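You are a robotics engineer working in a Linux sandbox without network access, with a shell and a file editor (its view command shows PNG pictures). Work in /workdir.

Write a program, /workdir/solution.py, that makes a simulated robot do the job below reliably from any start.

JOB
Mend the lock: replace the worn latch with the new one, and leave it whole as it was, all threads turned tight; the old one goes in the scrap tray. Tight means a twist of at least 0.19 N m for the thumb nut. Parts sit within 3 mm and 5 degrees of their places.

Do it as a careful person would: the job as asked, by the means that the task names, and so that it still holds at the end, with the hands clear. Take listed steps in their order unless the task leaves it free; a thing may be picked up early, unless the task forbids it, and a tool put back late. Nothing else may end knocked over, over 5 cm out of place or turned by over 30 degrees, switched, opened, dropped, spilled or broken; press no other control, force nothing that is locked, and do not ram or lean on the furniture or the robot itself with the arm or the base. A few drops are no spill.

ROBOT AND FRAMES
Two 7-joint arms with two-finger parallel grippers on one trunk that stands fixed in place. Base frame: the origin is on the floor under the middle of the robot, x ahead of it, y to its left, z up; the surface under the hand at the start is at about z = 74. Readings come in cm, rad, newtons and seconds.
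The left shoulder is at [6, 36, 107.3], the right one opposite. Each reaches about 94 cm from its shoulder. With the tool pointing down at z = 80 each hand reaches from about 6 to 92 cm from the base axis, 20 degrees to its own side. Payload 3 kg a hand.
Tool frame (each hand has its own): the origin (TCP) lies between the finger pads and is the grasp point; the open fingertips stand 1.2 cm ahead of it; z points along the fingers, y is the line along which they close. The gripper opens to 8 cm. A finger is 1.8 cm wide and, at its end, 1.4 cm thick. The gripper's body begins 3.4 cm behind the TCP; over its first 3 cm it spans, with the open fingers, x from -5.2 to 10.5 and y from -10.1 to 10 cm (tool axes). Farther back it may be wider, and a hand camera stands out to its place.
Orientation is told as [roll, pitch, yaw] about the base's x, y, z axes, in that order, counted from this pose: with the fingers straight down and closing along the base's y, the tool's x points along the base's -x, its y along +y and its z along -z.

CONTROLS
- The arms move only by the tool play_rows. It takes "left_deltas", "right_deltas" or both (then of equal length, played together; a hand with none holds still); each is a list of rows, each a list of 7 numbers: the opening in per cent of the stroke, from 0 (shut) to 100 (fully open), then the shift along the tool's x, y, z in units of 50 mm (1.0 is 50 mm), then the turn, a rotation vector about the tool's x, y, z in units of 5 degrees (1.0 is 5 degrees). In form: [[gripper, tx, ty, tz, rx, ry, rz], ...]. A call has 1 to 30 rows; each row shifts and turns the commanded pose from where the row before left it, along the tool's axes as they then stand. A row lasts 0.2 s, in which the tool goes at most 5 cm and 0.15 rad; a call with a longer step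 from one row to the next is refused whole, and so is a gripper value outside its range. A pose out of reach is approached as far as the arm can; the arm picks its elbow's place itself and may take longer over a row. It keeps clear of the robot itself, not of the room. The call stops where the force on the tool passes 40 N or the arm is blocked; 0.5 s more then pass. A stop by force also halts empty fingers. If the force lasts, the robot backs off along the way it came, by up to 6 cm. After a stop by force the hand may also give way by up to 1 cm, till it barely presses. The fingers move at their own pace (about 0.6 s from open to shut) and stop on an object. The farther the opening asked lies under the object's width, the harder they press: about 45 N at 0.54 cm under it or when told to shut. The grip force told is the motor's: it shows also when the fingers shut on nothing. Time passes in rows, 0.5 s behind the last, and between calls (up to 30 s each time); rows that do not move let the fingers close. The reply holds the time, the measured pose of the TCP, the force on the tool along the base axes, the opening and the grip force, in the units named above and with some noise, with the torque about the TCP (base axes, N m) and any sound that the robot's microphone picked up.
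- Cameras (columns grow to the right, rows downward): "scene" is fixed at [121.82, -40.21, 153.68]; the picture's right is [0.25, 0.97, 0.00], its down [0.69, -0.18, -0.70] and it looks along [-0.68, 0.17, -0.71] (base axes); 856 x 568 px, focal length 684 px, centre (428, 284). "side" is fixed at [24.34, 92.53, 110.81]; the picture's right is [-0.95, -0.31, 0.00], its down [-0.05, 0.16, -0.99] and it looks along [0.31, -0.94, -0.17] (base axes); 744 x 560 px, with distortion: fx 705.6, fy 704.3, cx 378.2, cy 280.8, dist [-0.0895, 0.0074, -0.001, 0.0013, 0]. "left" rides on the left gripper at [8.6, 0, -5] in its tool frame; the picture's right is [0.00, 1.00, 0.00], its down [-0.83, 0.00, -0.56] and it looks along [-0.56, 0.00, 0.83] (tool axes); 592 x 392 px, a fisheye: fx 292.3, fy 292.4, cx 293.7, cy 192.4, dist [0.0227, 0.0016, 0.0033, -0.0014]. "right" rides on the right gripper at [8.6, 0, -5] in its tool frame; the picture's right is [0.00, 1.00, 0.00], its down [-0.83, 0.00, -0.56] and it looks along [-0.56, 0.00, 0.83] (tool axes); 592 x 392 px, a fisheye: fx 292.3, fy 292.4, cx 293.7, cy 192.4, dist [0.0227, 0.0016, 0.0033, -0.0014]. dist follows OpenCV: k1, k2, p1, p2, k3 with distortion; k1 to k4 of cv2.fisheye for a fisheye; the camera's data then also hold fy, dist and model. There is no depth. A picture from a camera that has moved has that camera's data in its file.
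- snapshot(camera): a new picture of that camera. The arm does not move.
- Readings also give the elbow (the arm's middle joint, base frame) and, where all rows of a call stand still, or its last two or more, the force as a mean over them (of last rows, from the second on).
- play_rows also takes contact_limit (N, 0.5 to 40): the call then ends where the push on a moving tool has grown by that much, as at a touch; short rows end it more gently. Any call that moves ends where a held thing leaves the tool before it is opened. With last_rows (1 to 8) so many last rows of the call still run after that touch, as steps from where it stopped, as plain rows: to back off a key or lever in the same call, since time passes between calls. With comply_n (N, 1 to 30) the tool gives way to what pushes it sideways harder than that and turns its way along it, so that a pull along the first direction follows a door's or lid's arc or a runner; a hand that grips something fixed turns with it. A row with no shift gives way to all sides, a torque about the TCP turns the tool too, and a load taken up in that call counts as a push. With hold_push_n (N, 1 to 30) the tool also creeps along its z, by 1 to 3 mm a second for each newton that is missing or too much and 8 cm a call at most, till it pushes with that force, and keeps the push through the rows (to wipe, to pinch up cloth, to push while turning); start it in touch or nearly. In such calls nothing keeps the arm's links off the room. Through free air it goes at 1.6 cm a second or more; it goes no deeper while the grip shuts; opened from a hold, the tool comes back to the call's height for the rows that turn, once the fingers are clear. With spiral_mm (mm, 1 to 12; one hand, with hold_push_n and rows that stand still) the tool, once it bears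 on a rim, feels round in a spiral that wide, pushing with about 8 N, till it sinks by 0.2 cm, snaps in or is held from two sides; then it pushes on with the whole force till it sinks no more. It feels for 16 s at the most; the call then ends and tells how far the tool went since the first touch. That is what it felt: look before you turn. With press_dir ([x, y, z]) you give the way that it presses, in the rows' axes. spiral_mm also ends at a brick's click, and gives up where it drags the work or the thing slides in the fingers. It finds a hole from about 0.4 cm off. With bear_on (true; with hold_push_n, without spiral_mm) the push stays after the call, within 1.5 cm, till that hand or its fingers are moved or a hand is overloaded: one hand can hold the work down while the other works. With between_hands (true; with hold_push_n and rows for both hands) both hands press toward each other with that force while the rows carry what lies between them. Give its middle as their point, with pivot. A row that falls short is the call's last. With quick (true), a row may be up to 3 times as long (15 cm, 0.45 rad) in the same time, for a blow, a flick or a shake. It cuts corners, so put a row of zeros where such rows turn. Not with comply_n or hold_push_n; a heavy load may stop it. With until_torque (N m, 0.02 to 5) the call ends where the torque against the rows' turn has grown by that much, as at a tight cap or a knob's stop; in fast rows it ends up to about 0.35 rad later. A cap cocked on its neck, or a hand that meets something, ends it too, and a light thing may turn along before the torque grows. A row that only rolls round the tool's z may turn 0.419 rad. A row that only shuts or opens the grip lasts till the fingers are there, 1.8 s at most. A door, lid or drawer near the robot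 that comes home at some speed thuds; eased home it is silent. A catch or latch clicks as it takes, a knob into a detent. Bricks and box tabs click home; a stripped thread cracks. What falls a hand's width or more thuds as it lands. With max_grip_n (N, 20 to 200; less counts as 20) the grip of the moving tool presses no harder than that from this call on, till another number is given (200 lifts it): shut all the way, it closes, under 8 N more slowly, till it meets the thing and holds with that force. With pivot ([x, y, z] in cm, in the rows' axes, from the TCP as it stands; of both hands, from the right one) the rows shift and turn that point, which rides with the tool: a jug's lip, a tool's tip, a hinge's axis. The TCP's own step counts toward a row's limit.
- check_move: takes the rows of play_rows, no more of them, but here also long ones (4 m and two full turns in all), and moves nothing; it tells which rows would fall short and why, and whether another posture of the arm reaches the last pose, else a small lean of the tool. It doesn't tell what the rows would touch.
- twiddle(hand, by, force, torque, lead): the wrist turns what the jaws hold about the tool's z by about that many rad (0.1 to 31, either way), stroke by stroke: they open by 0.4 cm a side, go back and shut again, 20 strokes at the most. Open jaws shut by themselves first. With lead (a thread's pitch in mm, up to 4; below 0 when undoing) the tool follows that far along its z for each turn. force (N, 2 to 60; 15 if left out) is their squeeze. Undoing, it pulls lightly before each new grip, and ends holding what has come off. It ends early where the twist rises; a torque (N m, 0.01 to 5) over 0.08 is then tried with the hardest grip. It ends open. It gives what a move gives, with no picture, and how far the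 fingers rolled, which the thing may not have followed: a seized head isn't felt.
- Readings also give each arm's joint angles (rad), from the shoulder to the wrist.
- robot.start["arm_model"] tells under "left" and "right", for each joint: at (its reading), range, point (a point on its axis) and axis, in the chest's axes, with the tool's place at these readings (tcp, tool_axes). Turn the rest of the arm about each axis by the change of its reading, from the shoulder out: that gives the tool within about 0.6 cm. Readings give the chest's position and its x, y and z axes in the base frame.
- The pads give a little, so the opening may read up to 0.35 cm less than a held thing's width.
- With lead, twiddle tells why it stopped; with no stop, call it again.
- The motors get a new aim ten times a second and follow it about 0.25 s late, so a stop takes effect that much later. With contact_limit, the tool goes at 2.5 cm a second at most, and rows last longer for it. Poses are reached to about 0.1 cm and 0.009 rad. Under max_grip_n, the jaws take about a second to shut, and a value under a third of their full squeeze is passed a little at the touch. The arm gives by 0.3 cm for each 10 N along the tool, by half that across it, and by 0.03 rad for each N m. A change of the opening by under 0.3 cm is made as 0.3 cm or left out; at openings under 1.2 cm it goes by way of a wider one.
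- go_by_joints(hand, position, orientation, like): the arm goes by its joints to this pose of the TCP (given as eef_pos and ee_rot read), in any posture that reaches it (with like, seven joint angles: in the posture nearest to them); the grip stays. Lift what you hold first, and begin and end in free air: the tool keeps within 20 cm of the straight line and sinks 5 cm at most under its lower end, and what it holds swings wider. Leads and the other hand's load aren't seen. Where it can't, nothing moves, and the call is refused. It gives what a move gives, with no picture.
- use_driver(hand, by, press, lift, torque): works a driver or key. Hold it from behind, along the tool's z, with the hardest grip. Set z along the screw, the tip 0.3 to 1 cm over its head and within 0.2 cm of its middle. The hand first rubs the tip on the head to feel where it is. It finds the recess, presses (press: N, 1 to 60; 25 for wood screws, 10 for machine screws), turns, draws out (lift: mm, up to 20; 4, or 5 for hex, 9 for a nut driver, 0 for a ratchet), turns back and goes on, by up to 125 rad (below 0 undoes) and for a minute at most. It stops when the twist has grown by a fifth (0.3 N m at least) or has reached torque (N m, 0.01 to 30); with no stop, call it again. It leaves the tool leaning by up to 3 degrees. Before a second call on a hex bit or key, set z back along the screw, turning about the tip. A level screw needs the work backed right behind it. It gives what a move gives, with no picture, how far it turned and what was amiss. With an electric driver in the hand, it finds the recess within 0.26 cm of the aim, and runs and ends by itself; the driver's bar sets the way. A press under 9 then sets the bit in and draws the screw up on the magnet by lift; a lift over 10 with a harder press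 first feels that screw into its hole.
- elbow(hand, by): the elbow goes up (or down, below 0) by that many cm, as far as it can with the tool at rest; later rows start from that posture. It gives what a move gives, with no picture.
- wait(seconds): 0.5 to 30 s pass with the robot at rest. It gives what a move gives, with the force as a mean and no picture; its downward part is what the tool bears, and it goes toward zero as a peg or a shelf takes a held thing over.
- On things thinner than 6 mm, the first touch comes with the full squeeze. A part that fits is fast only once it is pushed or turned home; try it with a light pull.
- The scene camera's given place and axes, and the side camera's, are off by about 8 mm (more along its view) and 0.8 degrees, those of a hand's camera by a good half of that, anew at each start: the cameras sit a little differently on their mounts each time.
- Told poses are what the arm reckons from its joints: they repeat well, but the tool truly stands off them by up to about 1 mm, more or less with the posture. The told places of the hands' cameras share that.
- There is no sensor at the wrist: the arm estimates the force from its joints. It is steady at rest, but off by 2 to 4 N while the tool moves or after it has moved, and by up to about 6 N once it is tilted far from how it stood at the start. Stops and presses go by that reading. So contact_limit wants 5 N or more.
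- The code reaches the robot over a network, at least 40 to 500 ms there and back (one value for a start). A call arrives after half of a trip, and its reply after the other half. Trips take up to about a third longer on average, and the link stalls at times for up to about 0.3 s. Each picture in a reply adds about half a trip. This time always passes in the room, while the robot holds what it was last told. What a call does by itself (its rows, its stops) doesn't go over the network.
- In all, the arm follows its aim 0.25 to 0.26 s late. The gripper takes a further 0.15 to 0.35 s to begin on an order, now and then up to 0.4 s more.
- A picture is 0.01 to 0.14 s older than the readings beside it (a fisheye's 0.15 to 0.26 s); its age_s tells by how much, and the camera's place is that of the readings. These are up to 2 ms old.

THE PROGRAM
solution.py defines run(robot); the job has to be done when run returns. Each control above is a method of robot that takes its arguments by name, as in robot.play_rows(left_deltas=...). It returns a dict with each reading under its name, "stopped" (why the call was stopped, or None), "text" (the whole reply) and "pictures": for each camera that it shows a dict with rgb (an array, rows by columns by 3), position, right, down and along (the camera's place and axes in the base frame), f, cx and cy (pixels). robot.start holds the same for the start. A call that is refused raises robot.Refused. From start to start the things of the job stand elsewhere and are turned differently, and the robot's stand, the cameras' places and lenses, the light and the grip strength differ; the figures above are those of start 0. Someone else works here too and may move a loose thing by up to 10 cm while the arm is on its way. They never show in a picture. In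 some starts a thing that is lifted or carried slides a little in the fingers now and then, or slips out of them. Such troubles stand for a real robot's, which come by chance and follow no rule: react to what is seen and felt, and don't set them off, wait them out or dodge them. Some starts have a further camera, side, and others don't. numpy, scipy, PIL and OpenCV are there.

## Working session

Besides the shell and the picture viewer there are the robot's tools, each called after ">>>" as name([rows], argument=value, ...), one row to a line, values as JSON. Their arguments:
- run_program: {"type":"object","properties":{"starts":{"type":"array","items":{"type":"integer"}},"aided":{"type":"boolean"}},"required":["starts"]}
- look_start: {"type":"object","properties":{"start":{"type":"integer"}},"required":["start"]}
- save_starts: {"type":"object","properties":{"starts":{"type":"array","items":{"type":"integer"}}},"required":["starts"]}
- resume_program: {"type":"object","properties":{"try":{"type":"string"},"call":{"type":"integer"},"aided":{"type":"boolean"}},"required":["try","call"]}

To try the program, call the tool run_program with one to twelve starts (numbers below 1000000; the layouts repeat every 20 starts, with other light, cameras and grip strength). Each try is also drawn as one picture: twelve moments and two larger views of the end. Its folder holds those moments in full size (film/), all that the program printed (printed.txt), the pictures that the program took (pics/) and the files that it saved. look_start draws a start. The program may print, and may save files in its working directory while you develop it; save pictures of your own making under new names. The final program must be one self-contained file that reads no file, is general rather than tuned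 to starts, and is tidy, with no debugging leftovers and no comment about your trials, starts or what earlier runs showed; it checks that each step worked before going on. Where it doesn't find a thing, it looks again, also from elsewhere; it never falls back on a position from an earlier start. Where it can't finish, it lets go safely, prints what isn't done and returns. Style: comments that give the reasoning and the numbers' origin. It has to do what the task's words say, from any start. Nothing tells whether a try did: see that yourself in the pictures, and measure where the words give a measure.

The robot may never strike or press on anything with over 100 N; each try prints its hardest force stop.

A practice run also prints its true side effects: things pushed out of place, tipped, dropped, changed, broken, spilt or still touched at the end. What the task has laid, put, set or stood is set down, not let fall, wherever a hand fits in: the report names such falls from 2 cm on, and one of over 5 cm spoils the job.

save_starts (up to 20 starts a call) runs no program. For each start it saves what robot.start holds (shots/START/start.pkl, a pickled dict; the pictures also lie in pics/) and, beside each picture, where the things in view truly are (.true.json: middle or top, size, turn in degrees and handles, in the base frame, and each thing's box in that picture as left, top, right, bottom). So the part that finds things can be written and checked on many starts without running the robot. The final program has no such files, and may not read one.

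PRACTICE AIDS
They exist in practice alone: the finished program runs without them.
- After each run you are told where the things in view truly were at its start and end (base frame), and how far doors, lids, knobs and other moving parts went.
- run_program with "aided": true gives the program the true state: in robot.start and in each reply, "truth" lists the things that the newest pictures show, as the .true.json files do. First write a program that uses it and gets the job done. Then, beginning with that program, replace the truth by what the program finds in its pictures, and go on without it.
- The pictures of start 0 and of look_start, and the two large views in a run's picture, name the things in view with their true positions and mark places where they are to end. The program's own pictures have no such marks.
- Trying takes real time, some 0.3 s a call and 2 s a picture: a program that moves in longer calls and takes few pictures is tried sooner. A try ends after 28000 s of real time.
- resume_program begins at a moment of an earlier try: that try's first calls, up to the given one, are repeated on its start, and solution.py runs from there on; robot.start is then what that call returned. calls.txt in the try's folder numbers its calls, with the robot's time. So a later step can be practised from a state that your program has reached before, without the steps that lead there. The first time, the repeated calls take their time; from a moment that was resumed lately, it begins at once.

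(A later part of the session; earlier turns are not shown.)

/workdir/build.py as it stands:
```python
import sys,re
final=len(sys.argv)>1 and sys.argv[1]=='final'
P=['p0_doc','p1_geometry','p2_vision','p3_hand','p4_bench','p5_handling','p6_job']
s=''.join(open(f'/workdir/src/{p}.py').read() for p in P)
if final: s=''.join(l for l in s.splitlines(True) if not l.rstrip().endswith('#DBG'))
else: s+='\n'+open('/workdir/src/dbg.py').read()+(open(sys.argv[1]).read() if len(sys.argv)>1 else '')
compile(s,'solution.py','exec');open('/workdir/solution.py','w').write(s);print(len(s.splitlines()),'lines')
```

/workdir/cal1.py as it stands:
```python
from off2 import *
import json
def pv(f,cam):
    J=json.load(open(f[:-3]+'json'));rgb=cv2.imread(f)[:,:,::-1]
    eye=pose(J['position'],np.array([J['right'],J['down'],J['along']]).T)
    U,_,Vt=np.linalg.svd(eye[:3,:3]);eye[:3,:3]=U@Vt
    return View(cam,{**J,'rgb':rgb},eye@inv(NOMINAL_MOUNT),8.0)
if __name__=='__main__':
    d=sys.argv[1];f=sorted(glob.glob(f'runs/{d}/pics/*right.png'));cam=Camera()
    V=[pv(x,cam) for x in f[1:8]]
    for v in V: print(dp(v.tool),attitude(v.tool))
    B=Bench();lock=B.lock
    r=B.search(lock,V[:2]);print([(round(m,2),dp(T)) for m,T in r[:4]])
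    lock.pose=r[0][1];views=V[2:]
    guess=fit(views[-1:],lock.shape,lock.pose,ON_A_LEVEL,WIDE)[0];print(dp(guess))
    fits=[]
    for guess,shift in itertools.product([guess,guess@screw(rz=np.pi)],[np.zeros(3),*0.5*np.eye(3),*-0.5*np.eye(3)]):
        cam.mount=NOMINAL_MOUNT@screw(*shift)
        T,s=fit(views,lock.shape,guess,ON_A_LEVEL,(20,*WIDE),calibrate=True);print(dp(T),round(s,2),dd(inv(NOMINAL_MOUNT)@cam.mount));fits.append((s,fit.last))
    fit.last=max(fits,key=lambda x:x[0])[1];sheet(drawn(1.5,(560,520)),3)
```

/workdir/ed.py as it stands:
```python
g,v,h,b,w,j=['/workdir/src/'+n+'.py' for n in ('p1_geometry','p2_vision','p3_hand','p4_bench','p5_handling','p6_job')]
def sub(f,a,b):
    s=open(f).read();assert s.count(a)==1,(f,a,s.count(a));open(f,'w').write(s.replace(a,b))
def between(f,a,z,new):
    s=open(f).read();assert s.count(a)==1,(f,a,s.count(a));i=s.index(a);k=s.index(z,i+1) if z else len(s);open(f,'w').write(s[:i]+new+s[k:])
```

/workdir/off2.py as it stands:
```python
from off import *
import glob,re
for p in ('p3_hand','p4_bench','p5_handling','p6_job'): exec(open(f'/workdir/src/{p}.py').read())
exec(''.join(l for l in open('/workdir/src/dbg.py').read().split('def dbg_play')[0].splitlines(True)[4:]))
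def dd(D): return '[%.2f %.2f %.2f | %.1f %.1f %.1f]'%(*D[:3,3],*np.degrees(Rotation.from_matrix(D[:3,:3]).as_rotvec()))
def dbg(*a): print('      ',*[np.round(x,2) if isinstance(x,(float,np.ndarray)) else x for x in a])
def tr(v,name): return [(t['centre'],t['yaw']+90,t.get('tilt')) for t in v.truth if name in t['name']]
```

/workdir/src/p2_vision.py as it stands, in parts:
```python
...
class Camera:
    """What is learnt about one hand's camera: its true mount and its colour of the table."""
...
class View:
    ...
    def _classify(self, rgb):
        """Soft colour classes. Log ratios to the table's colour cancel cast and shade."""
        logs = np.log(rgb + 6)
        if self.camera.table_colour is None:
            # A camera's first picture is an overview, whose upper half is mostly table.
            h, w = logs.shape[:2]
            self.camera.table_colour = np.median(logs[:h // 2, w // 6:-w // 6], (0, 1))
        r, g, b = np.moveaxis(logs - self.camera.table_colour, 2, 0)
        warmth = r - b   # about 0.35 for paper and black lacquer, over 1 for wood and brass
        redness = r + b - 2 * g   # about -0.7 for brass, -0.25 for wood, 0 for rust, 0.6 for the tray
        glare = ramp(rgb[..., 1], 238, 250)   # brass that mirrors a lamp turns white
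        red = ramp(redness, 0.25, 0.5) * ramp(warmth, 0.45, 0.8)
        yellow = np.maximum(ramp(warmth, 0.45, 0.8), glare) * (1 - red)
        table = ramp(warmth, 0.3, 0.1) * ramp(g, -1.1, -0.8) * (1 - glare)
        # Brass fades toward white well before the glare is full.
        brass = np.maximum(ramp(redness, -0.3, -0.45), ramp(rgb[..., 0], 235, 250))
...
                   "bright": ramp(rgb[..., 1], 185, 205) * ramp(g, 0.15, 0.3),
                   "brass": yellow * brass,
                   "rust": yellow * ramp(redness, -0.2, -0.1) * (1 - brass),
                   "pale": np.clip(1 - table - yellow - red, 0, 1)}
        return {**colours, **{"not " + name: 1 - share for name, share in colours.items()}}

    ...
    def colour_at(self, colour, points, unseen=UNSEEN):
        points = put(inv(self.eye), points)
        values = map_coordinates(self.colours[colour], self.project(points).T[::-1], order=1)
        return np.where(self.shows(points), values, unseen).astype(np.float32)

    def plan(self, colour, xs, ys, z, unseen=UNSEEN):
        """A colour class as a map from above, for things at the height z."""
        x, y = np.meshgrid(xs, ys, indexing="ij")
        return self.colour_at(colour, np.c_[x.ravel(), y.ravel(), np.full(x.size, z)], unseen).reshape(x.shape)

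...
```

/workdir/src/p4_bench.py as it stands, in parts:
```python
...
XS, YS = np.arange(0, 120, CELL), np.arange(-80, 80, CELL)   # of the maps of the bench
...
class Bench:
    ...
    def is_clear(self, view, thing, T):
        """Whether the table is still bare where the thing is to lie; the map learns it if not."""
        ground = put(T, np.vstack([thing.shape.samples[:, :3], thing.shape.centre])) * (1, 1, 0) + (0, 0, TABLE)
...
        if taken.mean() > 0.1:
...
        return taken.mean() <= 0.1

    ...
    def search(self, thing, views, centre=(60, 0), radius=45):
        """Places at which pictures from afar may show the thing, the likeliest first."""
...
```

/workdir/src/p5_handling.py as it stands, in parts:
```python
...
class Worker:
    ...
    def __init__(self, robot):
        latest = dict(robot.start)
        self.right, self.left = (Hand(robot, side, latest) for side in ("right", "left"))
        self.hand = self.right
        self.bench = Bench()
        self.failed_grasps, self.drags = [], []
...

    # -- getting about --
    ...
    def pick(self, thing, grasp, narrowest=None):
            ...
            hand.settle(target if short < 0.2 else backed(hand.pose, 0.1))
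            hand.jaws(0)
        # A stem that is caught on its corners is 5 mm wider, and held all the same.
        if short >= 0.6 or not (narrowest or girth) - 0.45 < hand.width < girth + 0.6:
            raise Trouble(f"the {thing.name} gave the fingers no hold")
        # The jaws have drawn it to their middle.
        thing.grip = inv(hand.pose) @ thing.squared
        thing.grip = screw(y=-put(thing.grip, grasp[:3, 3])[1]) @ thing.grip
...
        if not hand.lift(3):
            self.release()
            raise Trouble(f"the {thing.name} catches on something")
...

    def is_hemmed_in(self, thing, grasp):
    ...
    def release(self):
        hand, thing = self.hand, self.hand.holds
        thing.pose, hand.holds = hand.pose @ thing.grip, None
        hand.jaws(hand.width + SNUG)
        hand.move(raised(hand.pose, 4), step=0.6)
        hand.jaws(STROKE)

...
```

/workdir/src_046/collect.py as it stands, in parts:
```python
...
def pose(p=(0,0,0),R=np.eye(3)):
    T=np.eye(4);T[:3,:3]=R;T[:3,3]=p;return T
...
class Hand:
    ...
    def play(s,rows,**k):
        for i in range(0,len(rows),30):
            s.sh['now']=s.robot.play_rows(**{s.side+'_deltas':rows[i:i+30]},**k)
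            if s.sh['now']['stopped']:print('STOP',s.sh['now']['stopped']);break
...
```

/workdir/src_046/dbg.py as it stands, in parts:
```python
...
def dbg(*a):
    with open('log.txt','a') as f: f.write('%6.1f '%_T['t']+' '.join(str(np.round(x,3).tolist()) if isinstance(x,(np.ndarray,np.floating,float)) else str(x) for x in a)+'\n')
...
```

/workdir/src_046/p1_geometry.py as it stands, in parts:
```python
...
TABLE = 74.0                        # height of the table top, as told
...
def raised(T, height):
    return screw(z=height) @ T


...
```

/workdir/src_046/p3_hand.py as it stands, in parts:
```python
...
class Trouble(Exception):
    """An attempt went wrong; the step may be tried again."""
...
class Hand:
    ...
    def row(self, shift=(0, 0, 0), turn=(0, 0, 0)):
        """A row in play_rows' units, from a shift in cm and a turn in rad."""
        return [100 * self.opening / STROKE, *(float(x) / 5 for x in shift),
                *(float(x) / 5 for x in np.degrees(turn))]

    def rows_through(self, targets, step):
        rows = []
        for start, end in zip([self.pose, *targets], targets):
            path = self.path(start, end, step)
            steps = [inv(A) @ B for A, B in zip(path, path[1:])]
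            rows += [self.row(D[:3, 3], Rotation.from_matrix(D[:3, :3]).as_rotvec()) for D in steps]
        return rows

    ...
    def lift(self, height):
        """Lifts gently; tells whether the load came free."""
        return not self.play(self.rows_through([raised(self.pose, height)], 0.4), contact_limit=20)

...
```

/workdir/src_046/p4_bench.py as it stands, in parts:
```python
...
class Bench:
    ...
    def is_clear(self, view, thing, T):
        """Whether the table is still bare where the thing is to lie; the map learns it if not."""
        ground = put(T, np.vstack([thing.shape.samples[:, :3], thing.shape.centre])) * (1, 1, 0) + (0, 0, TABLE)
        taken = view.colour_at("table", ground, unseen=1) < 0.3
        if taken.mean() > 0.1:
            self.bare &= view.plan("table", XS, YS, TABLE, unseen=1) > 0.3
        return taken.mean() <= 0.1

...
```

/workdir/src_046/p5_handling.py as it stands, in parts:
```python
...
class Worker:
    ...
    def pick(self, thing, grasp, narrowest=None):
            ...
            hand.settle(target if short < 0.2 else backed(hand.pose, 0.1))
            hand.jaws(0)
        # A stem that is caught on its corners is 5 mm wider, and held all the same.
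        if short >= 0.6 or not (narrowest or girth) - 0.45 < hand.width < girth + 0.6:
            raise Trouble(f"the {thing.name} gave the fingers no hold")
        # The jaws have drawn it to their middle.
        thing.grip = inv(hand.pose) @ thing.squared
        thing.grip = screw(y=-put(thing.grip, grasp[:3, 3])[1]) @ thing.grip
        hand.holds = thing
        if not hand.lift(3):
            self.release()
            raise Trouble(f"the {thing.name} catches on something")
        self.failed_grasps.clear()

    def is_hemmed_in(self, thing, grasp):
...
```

```bash
cd /workdir && python3 - <<'E'
from ed import *
sub(v,'''        colours = {"table": table, "yellow": yellow, "red": red,
''','''        colours = {"table": table, "yellow": yellow, "red": red, "coloured": yellow + red,
''')
sub(b,'''        taken = view.colour_at("table", ground, unseen=1) < 0.3
        if taken.mean() > 0.1:
            self.bare &= view.plan("table", XS, YS, TABLE, unseen=1) > 0.3
''','''        # The cover's shadow is as dark as the cover itself, but all the other parts are coloured.
        free = "not coloured" if thing is self.cover else "table"
        taken = view.colour_at(free, ground, unseen=1) < 0.3
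        if taken.mean() > 0.1:
            self.bare &= view.plan(free, XS, YS, TABLE, unseen=1) > 0.3
''')
sub(w,'''        hand.holds = thing
        if not hand.lift(3):
            self.release()
            raise Trouble(f"the {thing.name} catches on something")
        self.failed_grasps.clear()
''','''        if thing is not self.lifting:   # a first slip may be chance, and is not held against the grasp
            self.failed_grasps.pop()
        hand.holds = self.lifting = thing
        if not hand.lift(3):
            self.release()
            raise Trouble(f"the {thing.name} catches on something")
        self.failed_grasps, self.lifting = [], None
''')
sub(w,'''        self.failed_grasps, self.drags = [], []
''','''        self.failed_grasps, self.drags = [], []
        self.lifting = None   # the thing that was last gripped, until it has been lifted clear
''')
E
cat > clr.py <<'E'
from cal1 import *
cam=Camera();d='runs/046_start232/pics/'
pv(d+'010_right.png',cam) if glob.glob(d+'010_right.png') else pv(sorted(glob.glob(d+'*right.png'))[1],cam)
ims=[]
for n in (400,403,407):
    v=pv(d+'%d_right.png'%n,cam)
    ims.append(np.vstack([v.colours['table'],v.colours['not coloured']]))
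cv2.imwrite('v/a.png',(np.hstack(ims)*255).astype(np.uint8))
E
python3 clr.py
```

```text
(no output)
```

View /workdir/v/a.png

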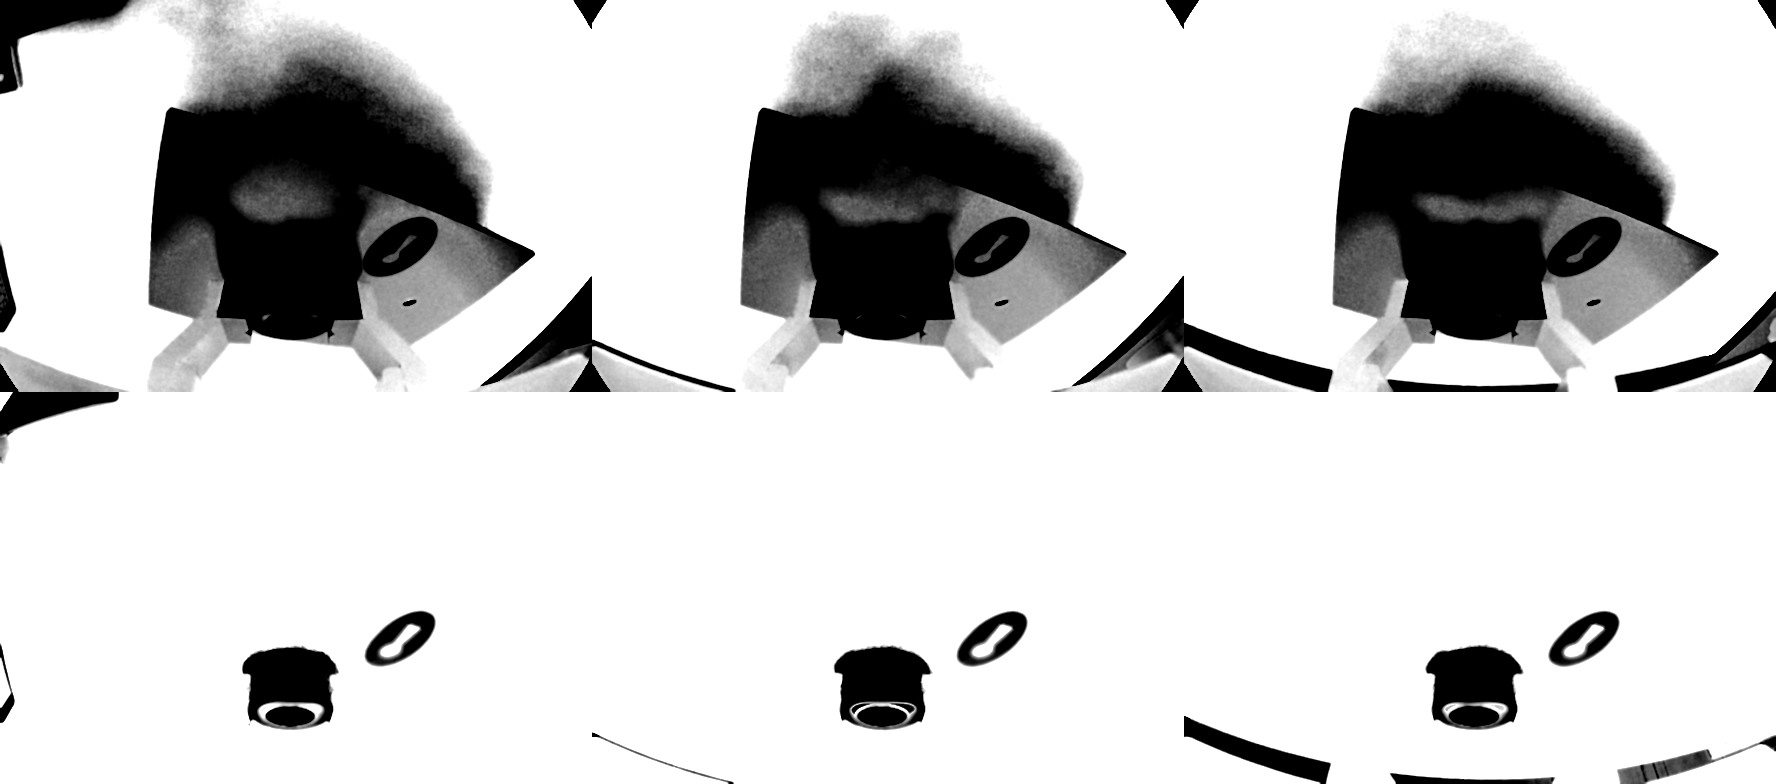

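```bash
cd /workdir && for d in runs/046_start2*; do echo "$d: $(grep -v -E "^[0-9]+ [0-9.]+ s (play_rows|snapshot)$" $d/calls.txt | tr '\n' ';')"; done; grep -c "blocked" runs/0[34]*/log.txt | grep -v ":0"; grep -h -o -E "STOP .{0,110}" runs/0[0-4]*/log.txt | sed -E 's/[0-9.]+/N/g' | cut -c1-75 | sort | uniq -c | sort -rn | awk '$1<60' | head -20
```

```text
runs/046_start232: 99 195.1 s elbow;
runs/046_start233: 98 176.0 s elbow;
runs/046_start234: 370 658.1 s elbow;
runs/046_start235: 96 183.8 s elbow;
runs/046_start236: 
runs/046_start237: 96 218.0 s elbow;
runs/046_start238: 101 175.6 s elbow;
runs/046_start239: 99 209.4 s elbow;
runs/046_start240: 102 191.6 s elbow;
runs/046_start241: 101 179.1 s elbow;
runs/046_start242: 94 187.1 s elbow;
runs/046_start243: 182 327.7 s elbow;
runs/033_start161/log.txt:2
runs/033_start163/log.txt:4
runs/034_start174/log.txt:38
runs/034_start179/log.txt:16
     29 STOP stopped in row N (right hand): the force on the tool passed its limit 
     23 STOP stopped in row N (right hand): the arm was blocked (forearm on somethi
      7 STOP stopped in row N (right hand): the arm was blocked; the commanded pose
      5 STOP stopped in row N (left hand): the held thing left the tool; the comman
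      2 STOP stopped in row N (right hand): the arm was blocked (upper arm on somet
      1 STOP stopped in row N (left hand): the force on the tool passed its limit a
```

```bash
cd /workdir && python3 - <<'E'
import re,glob,ast,numpy as np
rows=[]
for f in sorted(glob.glob('runs/03[6-9]*/log.txt')+glob.glob('runs/04*/log.txt')):
    for l in open(f):
        m=re.search(r' F (\[.*?\])',l)
        if m:
            F=np.linalg.norm(ast.literal_eval(m.group(1)))
            if F>17: rows.append((F,f[5:-8],l.strip()[:190]))
rows.sort(reverse=True);print(len(rows))
for r in rows[:25]: print('%.0f'%r[0],r[1],r[2])
E
```

```text
0
```

```bash
cd /workdir && grep -H "passed its limit" runs/0[2-4]*/log.txt | sed -E 's/STOP.*//' | cut -c6-215 | tail -24
```

```text
026_start110/log.txt:2515.3   #1240 r 1  [62.26, -9.75, 79.3] [0.002, 0.066, 1.747] F [0.0, -0.7, 0.6] tz -0.01 w 0.96 39.4 el 123.09 j 2.354 -1.759 
027_start114/log.txt:1169.1   #550 r 3  [79.16, -5.32, 81.16] [-0.01, -0.065, 1.595] F [4.4, -0.1, 1.5] tz -0.17 w 2.72 0.0 el 109.39 j 2.258 -1.51 
027_start114/log.txt:1169.1 TROUBLE the right hand did not get where it was sent (stopped in row 3 (right hand): the force on the tool passed its limit at 40 N (the readings are from after the stop); the comman
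027_start114/log.txt:1410.9   #635 r 3  [80.15, -5.05, 79.7] [-0.124, -0.106, 1.674] F [2.7, 0.6, -0.4] tz -0.1 w 3.69 0.3 el 109.41 j 2.26 -1.655 
027_start114/log.txt:1410.9 TROUBLE the right hand did not get where it was sent (stopped in row 3 (right hand): the force on the tool passed its limit at 40 N (the readings are from after the stop); the comman
027_start115/log.txt:2289.9   #1094 r 3  [69.06, -25.5, 78.3] [-0.002, 0.0, 1.609] F [0.1, -2.1, -1.6] tz 0.14 w 1.73 0.1 el 124.62 j 0.475 -1.105 
027_start115/log.txt:2289.9 TROUBLE the right hand did not get where it was sent (stopped in row 3 (right hand): the force on the tool passed its limit at 40 N (the readings are from after the stop); the comman
028_start123/log.txt:3628.6   #1691 r 14 {'hold_push_n': 8, 'contact_limit': 20} [70.01, -2.39, 79.29] [0.0, 0.004, -0.002] F [0.7, 0.9, 3.6] tz -0.04 w 0.67 0.2 el 112.2 j 2.082 -0.005 
029_start119/log.txt:1093.2   #583 r 3  [69.65, -4.09, 79.04] [-0.012, -0.075, 1.346] F [-2.1, -0.7, 2.7] tz -0.01 w 2.7 0.0 el 119.0 j 0.632 -0.545 
029_start119/log.txt:1093.2 TROUBLE the right hand did not get where it was sent (stopped in row 3 (right hand): the force on the tool passed its limit at 40 N (the readings are from after the stop); the comman
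029_start127/log.txt:2282.7   #1202 l 1  [68.28, -17.4, 79.16] [0.133, -0.148, -1.527] F [0.1, 0.9, 0.0] tz 0.09 w 1.55 39.9 el 109.58 j 0.55 -0.593 
029_start128/log.txt:1225.3   #648 r 14 {'hold_push_n': 8, 'contact_limit': 20} [65.02, -6.47, 79.25] [0.0, 0.005, 0.0] F [-0.8, -0.8, 0.6] tz 0.06 w 0.0 2.9 el 124.9 j -0.251 0.293 
029_start128/log.txt:1253.1   #663 r 1  [62.76, -11.27, 79.69] [-0.004, 0.028, 1.655] F [0.6, 0.5, 2.0] tz 0.05 w 0.0 0.1 el 127.98 j -0.031 -1.222 
030_start133/log.txt:1106.8   #536 r 11 {'contact_limit': 6} [55.3, -17.07, 81.4] [0.0, -0.002, 0.363] F [0.6, -0.9, -1.7] tz -0.19 w 1.27 0.2 el 133.1 j 0.143 0.096 
030_start141/log.txt: 394.4   #200 r 13  [55.23, -17.05, 80.38] [0.002, -0.002, -1.057] F [-1.1, -1.2, -0.8] tz 0.02 w 2.51 33.6 el 132.4 j 0.272 1.623 
032_start153/log.txt: 669.3   #407 r 13 {'contact_limit': 6} [50.35, -1.56, 76.98] [-0.005, -0.003, 0.67] F [1.0, 0.1, 2.1] tz -0.05 w 3.18 0.1 el 129.21 j 0.122 0.117 
033_start172/log.txt:1429.7   #717 r 3  [59.88, -19.07, 79.51] [0.002, -0.004, -0.838] F [2.8, -1.1, 2.5] tz -0.01 w 3.34 0.3 el 127.39 j 0.733 1.677 
033_start172/log.txt:1429.7 TROUBLE the right hand did not get where it was sent (stopped in row 3 (right hand): the force on the tool passed its limit at 40 N (the readings are from after the stop); the comman
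033_start172/log.txt:2022.4   #987 r 3  [58.98, -17.59, 81.26] [-0.002, 0.0, 2.175] F [-0.2, -1.9, 1.1] tz 0.07 w 3.23 0.2 el 130.0 j 2.525 -2.251 
033_start172/log.txt:2022.4 TROUBLE the right hand did not get where it was sent (stopped in row 3 (right hand): the force on the tool passed its limit at 40 N (the readings are from after the stop); the comman
033_start174/log.txt:1101.7   #582 r 3  [70.02, -12.4, 79.58] [0.0, -0.002, 0.568] F [0.4, 1.6, 0.9] tz 0.08 w 3.29 0.1 el 119.02 j 0.817 0.258 
033_start174/log.txt:1101.7 TROUBLE the right hand did not get where it was sent (stopped in row 3 (right hand): the force on the tool passed its limit at 40 N (the readings are from after the stop); the comman
036_start179/log.txt: 472.8   #277 r 1  [59.78, -30.88, 76.42] [0.002, -0.002, 0.4] F [0.5, 0.0, 0.7] tz -0.13 w 4.06 0.1 el 129.81 j 0.126 -0.18 
038_start153/log.txt:1175.7   #660 r 11 {'contact_limit': 6} [55.16, -17.06, 81.29] [-0.002, 0.003, 0.365] F [-0.1, -0.6, -0.6] tz 0.06 w 1.26 0.1 el 133.1 j -0.157 -0.096 
```

```bash
cd /workdir && for k in "030_start141 200" "030_start133 536" "038_start153 660" "036_start179 277" "032_start153 407"; do set -- $k; echo "== $1"; grep -B5 -A4 "#$2 " runs/$1/log.txt | sed -E 's/STOP stopped in (row [0-9]+)[^:]*: (.{0,40}).*/STOP \1 \2/; s/ el [0-9.]+ j [-0-9.]+//' | cut -c1-200; done
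```

```text
== 030_start141
 388.6   #195 r 1  [55.19, -17.0, 80.39] [0.0, 0.009, -1.381] F [-0.6, 0.3, -2.1] tz 0.13 w 3.59 0.0 1.895  
 389.6   #196 r 1  [55.2, -17.02, 80.35] [0.002, -0.007, -1.389] F [-1.1, -0.5, -0.8] tz 0.06 w 3.59 0.0 1.923  
 390.7   #197 r 1  [55.22, -17.07, 80.23] [0.0, 0.002, -1.38] F [-0.5, -1.6, -1.3] tz 0.01 w 3.59 0.0 1.902  
 391.7   #198 r 1  [55.27, -17.06, 80.4] [0.0, 0.002, -1.38] F [-0.5, -1.8, -2.4] tz -0.06 w 3.59 0.0 1.901  
 393.1   #199 r 1  [55.23, -17.07, 80.38] [0.0, 0.002, -1.38] F [-2.5, -1.8, -1.9] tz -0.09 w 2.53 33.9 1.901  
 394.4   #200 r 13  [55.23, -17.05, 80.38] [0.002, -0.002, -1.057] F [-1.1, -1.2, -0.8] tz 0.02 w 2.51 33.6 1.623 STOP row 3 the force on the tool passed its limit a
 395.8   #201 r 3  [55.2, -17.05, 80.56] [0.003, -0.002, -1.057] F [-0.3, -0.6, -1.4] tz 0.06 w 2.51 33.9 1.621  stops so far: 1, the hardest at 40 N
 396.8   #202 r 1  [55.22, -17.05, 80.39] [0.003, -0.002, -1.057] F [-0.7, -1.1, -1.0] tz 0.16 w 2.51 34.4 1.623  stops so far: 1, the hardest at 40 N
 398.4   #203 r 4 {'contact_limit': 20} [55.22, -17.1, 81.85] [0.003, -0.002, -1.057] F [0.1, -1.6, -3.6] tz -0.13 w 2.51 34.5 1.607  stops so far: 1, the hardest at 40 N
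 402.4   #204 r 15  [40.95, -18.98, 77.99] [0.0, 0.003, 0.455] F [0.5, -0.7, -1.7] tz 0.11 w 2.51 33.7 0.501  stops so far: 1, the hardest at 40 N
== 030_start133
1097.6 tighten 6.107 0.156 3
1099.0   #532 r 1  [55.21, -17.02, 79.77] [0.0, 0.0, 0.715] F [0.1, 0.0, 0.7] tz -0.11 w 3.98 0.0 -0.204  
1100.5   #533 r 3  [55.23, -17.04, 82.74] [0.0, 0.0, 0.715] F [1.2, -0.1, -0.3] tz -0.14 w 3.98 0.0 -0.227  
1102.4   #534 r 5  [55.28, -17.04, 82.87] [0.0, -0.004, 0.361] F [0.6, -0.3, 0.6] tz -0.14 w 3.98 0.0 0.089  
1104.0   #535 r 1  [55.28, -17.05, 82.87] [0.0, -0.003, 0.363] F [0.6, -0.3, 0.3] tz -0.11 w 1.27 0.0 0.087  
1106.8   #536 r 11 {'contact_limit': 6} [55.3, -17.07, 81.4] [0.0, -0.002, 0.363] F [0.6, -0.9, -1.7] tz -0.19 w 1.27 0.2 0.096 STOP row 10 the force on the tool passed its limit a
1108.4   #537 r 3 {'contact_limit': 6} [55.31, -17.08, 81.39] [0.0, -0.002, 0.363] F [0.5, -0.2, -1.8] tz -0.18 w 1.27 0.0 0.096 STOP row 3 the force on the tool changed by as much
1109.6   #538 r 1  [55.23, -17.04, 83.41] [0.0, -0.002, 0.373] F [0.2, -0.3, -0.5] tz -0.19 w 1.27 0.1 0.077  stops so far: 1, the hardest at 40 N
1111.2   #539 r 1  [55.25, -17.03, 83.4] [0.0, -0.002, 0.372] F [0.4, -0.3, -0.5] tz -0.18 w 8.0 0.0 0.077  stops so far: 1, the hardest at 40 N
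1111.2 nut height 0.045
== 038_start153
1167.8 tighten 6.146 0.103 3
1169.0   #656 r 1  [55.15, -17.05, 79.77] [0.0, -0.002, 0.775] F [1.4, -3.0, -0.1] tz -0.02 w 3.95 0.1 -0.476  
1170.1   #657 r 3  [55.11, -17.03, 82.78] [0.0, -0.003, 0.773] F [0.5, -0.1, -1.2] tz -0.08 w 3.95 0.0 -0.463  
1171.8   #658 r 5  [55.19, -17.04, 82.87] [-0.002, 0.003, 0.365] F [2.5, -1.2, 0.5] tz -0.07 w 3.95 0.2 -0.086  
1172.9   #659 r 1  [55.21, -17.04, 82.88] [-0.002, 0.002, 0.365] F [2.5, -1.3, 0.3] tz -0.04 w 1.26 0.0 -0.087  
1175.7   #660 r 11 {'contact_limit': 6} [55.16, -17.06, 81.29] [-0.002, 0.003, 0.365] F [-0.1, -0.6, -0.6] tz 0.06 w 1.26 0.1 -0.096 STOP row 11 the force on the tool passed its limit a
1176.9   #661 r 3 {'contact_limit': 6} [55.16, -17.06, 81.29] [-0.002, 0.002, 0.365] F [-0.1, -1.1, -0.8] tz 0.03 w 1.26 0.1 -0.096 STOP row 3 the force on the tool changed by as much
1177.7   #662 r 1  [55.19, -17.05, 83.31] [-0.002, 0.001, 0.367] F [-0.6, -0.6, -0.7] tz -0.01 w 1.26 0.0 -0.082  stops so far: 1, the hardest at 40 N
1179.3   #663 r 1  [55.19, -17.05, 83.33] [0.002, -0.004, 0.365] F [0.3, -0.2, 1.1] tz -0.06 w 7.98 0.1 -0.089  stops so far: 1, the hardest at 40 N
1179.3 nut height -0.07
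== 036_start179
 466.6   #273 r 1  [59.62, -30.93, 82.6] [-0.002, -0.005, 0.398] F [1.1, 0.0, 0.6] tz -0.04 w 3.36 0.0 -0.206  
 467.9   #274 r 3  [59.73, -30.9, 78.15] [-0.004, 0.003, 0.391] F [0.8, -0.9, -1.0] tz -0.06 w 3.36 0.1 -0.175  
 470.7   #275 r 13 {'contact_limit': 6} [59.75, -30.88, 76.41] [-0.004, 0.003, 0.391] F [0.9, 0.7, 0.1] tz -0.03 w 3.36 0.1 -0.166 STOP row 11 the force on the tool changed by as much
 471.8   #276 r 4 {'contact_limit': 6} [59.78, -30.87, 76.42] [0.002, -0.002, 0.391] F [0.6, 0.4, 0.6] tz -0.08 w 3.36 0.0 -0.173 STOP row 3 the force on the tool changed by as much
 471.8 TROUBLE the thumb nut gave the fingers no hold
 472.8   #277 r 1  [59.78, -30.88, 76.42] [0.002, -0.002, 0.4] F [0.5, 0.0, 0.7] tz -0.13 w 4.06 0.1 -0.18 STOP row 1 the force on the tool passed its limit a
 475.6   #278 r 11  [59.77, -30.89, 83.08] [0.002, -0.002, 0.4] F [0.8, 0.7, -1.8] tz -0.16 w 4.06 0.1 -0.215  stops so far: 1, the hardest at 40 N
 476.8   #279 r 1  [59.77, -30.88, 82.97] [0.002, -0.002, 0.4] F [0.6, 0.7, -1.7] tz -0.15 w 7.97 0.0 -0.215  stops so far: 1, the hardest at 40 N
 479.6   #280 r 11  [59.12, -30.61, 86.21] [0.002, 0.0, -0.503] F [0.7, -0.3, -0.1] tz -0.15 w 7.97 0.0 0.611  stops so far: 1, the hardest at 40 N
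 479.6   #281 LOOK 45 new l[37.8, 6.9, 74.8] y263.0 t0 lock [59.0, -11.0, 79.0] y0.0 t0 thumb[59.5, -30.8, 75.1] y-38.0 t51 thumb[55.2, -17.0, 79.2] y0.0 t0 worn [61.2, -7.8, 77.0] y0.0 t0 cover[63.0,
== 032_start153
 663.4   #403 LOOK 75 new l[39.7, -4.3, 74.8] y-39.0 t0 lock [59.0, -11.0, 79.0] y0.0 t0 thumb[50.1, -1.7, 75.1] y-18.0 t51 thumb[55.2, -17.0, 79.2] y0.0 t0 worn [61.2, -7.8, 77.0] y0.0 t0 scrap[58.5,
 663.4    recognise thumb nut (49.58 -2.20 74.54 y-21.3 t51.1) 0.8
 665.2   #404 r 1  [50.41, -1.59, 82.58] [0.002, 0.005, 0.662] F [0.2, 0.2, 0.0] tz -0.06 w 3.18 0.1 0.089  
 666.4   #405 r 3  [50.35, -1.6, 78.23] [0.003, -0.002, 0.67] F [0.3, -0.1, 1.1] tz -0.1 w 3.18 0.0 0.099  
 667.2   #406 r 1  [50.33, -1.6, 78.12] [-0.005, -0.003, 0.67] F [0.8, -0.3, 1.7] tz -0.04 w 3.18 0.1 0.112  
 669.3   #407 r 13 {'contact_limit': 6} [50.35, -1.56, 76.98] [-0.005, -0.003, 0.67] F [1.0, 0.1, 2.1] tz -0.05 w 3.18 0.1 0.117 STOP row 8 the force on the tool passed its limit a
 670.5   #408 r 7 {'contact_limit': 6} [50.34, -1.57, 76.98] [-0.005, -0.003, 0.67] F [1.3, 0.5, 0.6] tz -0.05 w 3.18 0.0 0.119 STOP row 3 the force on the tool changed by as much
 670.5 TROUBLE the thumb nut gave the fingers no hold
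 671.5   #409 r 1  [50.34, -1.57, 76.98] [-0.005, -0.003, 0.67] F [1.1, 0.5, 0.6] tz -0.03 w 3.88 0.1 0.117  stops so far: 1, the hardest at 40 N
 674.3   #410 r 11  [50.32, -1.54, 83.05] [-0.005, -0.003, 0.669] F [0.4, -0.5, -1.9] tz -0.04 w 3.88 0.2 0.093  stops so far: 1, the hardest at 40 N
```

```bash
cd /workdir && cat x_slip.py; cat > x_lift.py <<'E'

# harness: each thing is let fall once during its first lift of a pick
_lift=Hand.lift;_dropped=[]
def _l(self,height):
    t=self.holds
    key=(t.name,len([1 for k in _dropped if k[0]==t.name])) if t else None
    if height==3 and t is not None and _dropped.count((t.name,t.pose[:2,3].round(-1).tolist()))==0 and len(_dropped)<7:
        _dropped.append((t.name,t.pose[:2,3].round(-1).tolist()))
        self.play(self.rows_through([raised(self.pose,0.8)],0.4))
        dbg('INJECT slip',t.name)
        self.opening=self.width+0.8;self.play([self.row()])
        self.holds=None;t.pose=self.pose@t.grip
        raise Trouble(f"the {t.name} slipped out of the fingers (injected)")
    return _lift(self,height)
Hand.lift=_l
E
python3 build.py x_lift.py
```

```text
_play=Hand.play;_S={'cur':None,'left':None,'n':{}}
def _slip_play(self,rows,**o):
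    if 'rng' not in _S:_S['rng']=np.random.default_rng(int(abs(sum(self.robot.start['right_eef_pos']))*1000)+SEED)
    R=_S['rng'];t=self.holds
    if t is not _S['cur']:
        _S['cur']=t;_S['left']=None
        if t and _S['n'].get(t.name,0)<MOST[t.name] and R.random()<.6:_S['left']=int(R.integers(3,32))
    if t and _S['left'] is not None and not o and len(rows)>4 and self.pose[2,3]>77:
        if _S['left']<len(rows)-3:
            i=_S['left'];op=100*(self.width+.9)/8;_S['n'][t.name]=_S['n'].get(t.name,0)+1
            rr=rows[:i]+[[op,*r[1:]] for r in rows[i:i+3]]+[[op,0,0,0,0,0,0]]*2
            self.holds=None;_play(self,rr);self.holds=t;dbg('DROP',t.name);_S['left']=None
            return _play(self,[self.row()])
        _S['left']-=len(rows)-3
    return _play(self,rows,**o)
Hand.play=_slip_play
SEED=0;MOST={'thumb nut':3,'cover':2,'worn latch':1,'new latch':2}
1863 lines
```

>>> run_program(starts=[232,238,240,234])

```text
start 232: the program ran to its end; ended at 1321 s after 694 calls; force stops 0; side effects: none; picture: runs/047_start232/film.png
truly, at the start (base frame, cm): new latch middle [59.2, 13.3, 74.8], turned 56.0 degrees; lock cover middle [59.0, -16.0, 79.0], turned -90.0 degrees; thumb nut middle [58.6, -12.6, 79.2], turned -90.0 degrees; thumb nut middle [55.2, -22.0, 79.2], turned -90.0 degrees; worn latch middle [61.2, -12.8, 77.0], turned -90.0 degrees; lock scrap top [74.2, 8.9, 74.4], turned -124.0 degrees; cover rest middle [62.0, -40.5, 74.6], turned -90.0 degrees; leaflet middle [91.2, -30.9, 87.3], turned -84.0 degrees; scrap tray middle [74.2, 8.9, 75.5], turned -124.0 degrees
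truly, at the end (base frame, cm): new latch middle [61.2, -12.7, 77.0], turned -90.0 degrees; lock cover middle [59.0, -16.0, 79.0], turned -90.0 degrees; thumb nut middle [58.6, -12.6, 79.2], turned 43.0 degrees; thumb nut middle [55.2, -22.0, 79.2], turned 52.0 degrees; worn latch middle [74.0, 8.7, 75.2], turned -110.0 degrees; lock scrap top [74.2, 8.9, 74.4], turned -124.0 degrees; cover rest middle [62.0, -40.5, 74.6], turned -90.0 degrees; oat flaker middle [56.0, -92.3, 101.8], turned 0.0 degrees
Trouble: the cover slipped out of the fingers (injected).
Trouble: the cover slipped out of the fingers.
Trouble: the worn latch slipped out of the fingers (injected).
Trouble: the new latch slipped out of the fingers (injected).
Trouble: the cover slipped out of the fingers (injected).
Trouble: the thumb nut slipped out of the fingers (injected).
Trouble: the thumb nut is no longer where it was.
Trouble: the thumb nut slipped out of the fingers (injected).
The lock is mended.

start 238: the program ran to its end; ended at 1132 s after 667 calls; force stops 0; side effects: none; picture: runs/047_start238/film.png
truly, at the start (base frame, cm): new latch middle [36.2, 1.8, 74.8], turned 162.0 degrees; lock cover middle [59.0, -11.0, 79.0], turned -90.0 degrees; thumb nut middle [58.6, -7.6, 79.2], turned -90.0 degrees; thumb nut middle [55.2, -17.0, 79.2], turned -90.0 degrees; worn latch middle [61.2, -7.8, 77.0], turned -90.0 degrees; lock scrap top [61.4, 25.1, 74.4], turned 155.0 degrees; scrap tray middle [61.4, 25.1, 75.5], turned 155.0 degrees; cover rest middle [62.0, -35.5, 74.6], turned -90.0 degrees
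truly, at the end (base frame, cm): new latch middle [61.2, -7.8, 77.0], turned -90.0 degrees; lock cover middle [59.1, -11.0, 79.0], turned -90.0 degrees; thumb nut middle [58.6, -7.6, 79.2], turned 39.0 degrees; thumb nut middle [55.2, -17.0, 79.2], turned 63.0 degrees; worn latch middle [61.2, 25.0, 75.2], turned -24.0 degrees; lock scrap top [61.4, 25.1, 74.4], turned 155.0 degrees; oat flaker middle [56.0, -87.3, 101.8], turned 0.0 degrees; cover rest middle [62.0, -35.5, 74.6], turned -90.0 degrees
Trouble: the cover slipped out of the fingers (injected).
Trouble: the worn latch slipped out of the fingers (injected).
Trouble: the new latch slipped out of the fingers (injected).
Trouble: the cover slipped out of the fingers (injected).
Trouble: the thumb nut slipped out of the fingers (injected).
Trouble: the thumb nut is no longer where it was.
The lock is mended.

start 240: the program ran to its end; ended at 1365 s after 720 calls; force stops 1, the hardest at 40 N; side effects: none; picture: runs/047_start240/film.png
truly, at the start (base frame, cm): new latch middle [52.2, -5.3, 74.8], turned 44.0 degrees; lock cover middle [64.0, -21.0, 79.0], turned -90.0 degrees; thumb nut middle [63.6, -17.6, 79.2], turned -90.0 degrees; thumb nut middle [60.2, -27.0, 79.2], turned -90.0 degrees; worn latch middle [66.2, -17.8, 77.0], turned -90.0 degrees; lock scrap top [86.0, -8.7, 74.4], turned -100.0 degrees; cover rest middle [67.0, -45.5, 74.6], turned -90.0 degrees
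truly, at the end (base frame, cm): new latch middle [66.2, -17.7, 77.0], turned -90.0 degrees; lock cover middle [64.1, -20.9, 79.0], turned -90.0 degrees; thumb nut middle [63.6, -17.6, 79.2], turned 49.0 degrees; thumb nut middle [60.2, -27.0, 79.2], turned 33.0 degrees; worn latch middle [86.7, -7.8, 75.2], turned -113.0 degrees; lock scrap top [86.0, -8.7, 74.4], turned -100.0 degrees; cover rest middle [67.0, -45.5, 74.6], turned -90.0 degrees
truly, parts that move: red mailer tuck flap turns from 90 (shut) to 0 (open) degrees: -0 at the start, -0 to -0 on the way, -0 at the end
Trouble: the cover slipped out of the fingers (injected).
Trouble: the worn latch slipped out of the fingers (injected).
Trouble: the worn latch slipped out of the fingers.
Trouble: the new latch slipped out of the fingers (injected).
Trouble: the new latch slipped out of the fingers (injected).
Trouble: the cover slipped out of the fingers (injected).
Trouble: the cover slipped out of the fingers.
Trouble: the cover sits askew in the fingers.
Trouble: the cover slipped out of the fingers (injected).
Trouble: the thumb nut slipped out of the fingers (injected).
The lock is mended.

start 234: the program ran to its end; ended at 1370 s after 798 calls; force stops 0; side effects: none; picture: runs/047_start234/film.png
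truly, at the start (base frame, cm): new latch middle [46.4, 5.9, 74.8], turned -18.0 degrees; lock cover middle [69.0, -11.0, 79.0], turned -90.0 degrees; thumb nut middle [68.6, -7.6, 79.2], turned -90.0 degrees; thumb nut middle [65.2, -17.0, 79.2], turned -90.0 degrees; worn latch middle [71.2, -7.8, 77.0], turned -90.0 degrees; lock scrap top [75.5, 23.5, 74.4], turned 121.0 degrees; scrap tray middle [75.5, 23.5, 75.5], turned 121.0 degrees; cover rest middle [72.0, -35.5, 74.6], turned -90.0 degrees; leaflet middle [90.8, -26.0, 87.3], turned -87.0 degrees
truly, at the end (base frame, cm): new latch middle [71.2, -7.8, 77.0], turned -90.0 degrees; lock cover middle [69.1, -11.1, 79.0], turned -90.0 degrees; thumb nut middle [68.6, -7.6, 79.2], turned -20.0 degrees; thumb nut middle [65.2, -17.0, 79.2], turned -26.0 degrees; worn latch middle [76.2, 23.9, 75.2], turned -87.0 degrees; lock scrap top [75.5, 23.5, 74.4], turned 121.0 degrees; oat flaker middle [66.0, -87.3, 101.8], turned 0.0 degrees
Trouble: the cover slipped out of the fingers (injected).
Trouble: the worn latch slipped out of the fingers (injected).
Trouble: the new latch slipped out of the fingers (injected).
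Trouble: the cover slipped out of the fingers (injected).
Trouble: the thumb nut slipped out of the fingers (injected).
Trouble: the thumb nut slipped out of the fingers (injected).
The lock is mended.
```

```bash
cd /workdir && python3 build.py final && awk 'length>120{print FILENAME": "FNR}' solution.py; python3 -c "import solution"; grep -n -i -E "dbg|trial|inject|\bstart [0-9]|\brun [0-9]|open\(|debug|TODO|truth" solution.py; rm -rf src_048 __pycache__; cp -r src src_048; cp solution.py final_d.py; md5sum solution.py
```

```text
1797 lines
6df8735dd3512049987133bc7898776a  solution.py
```

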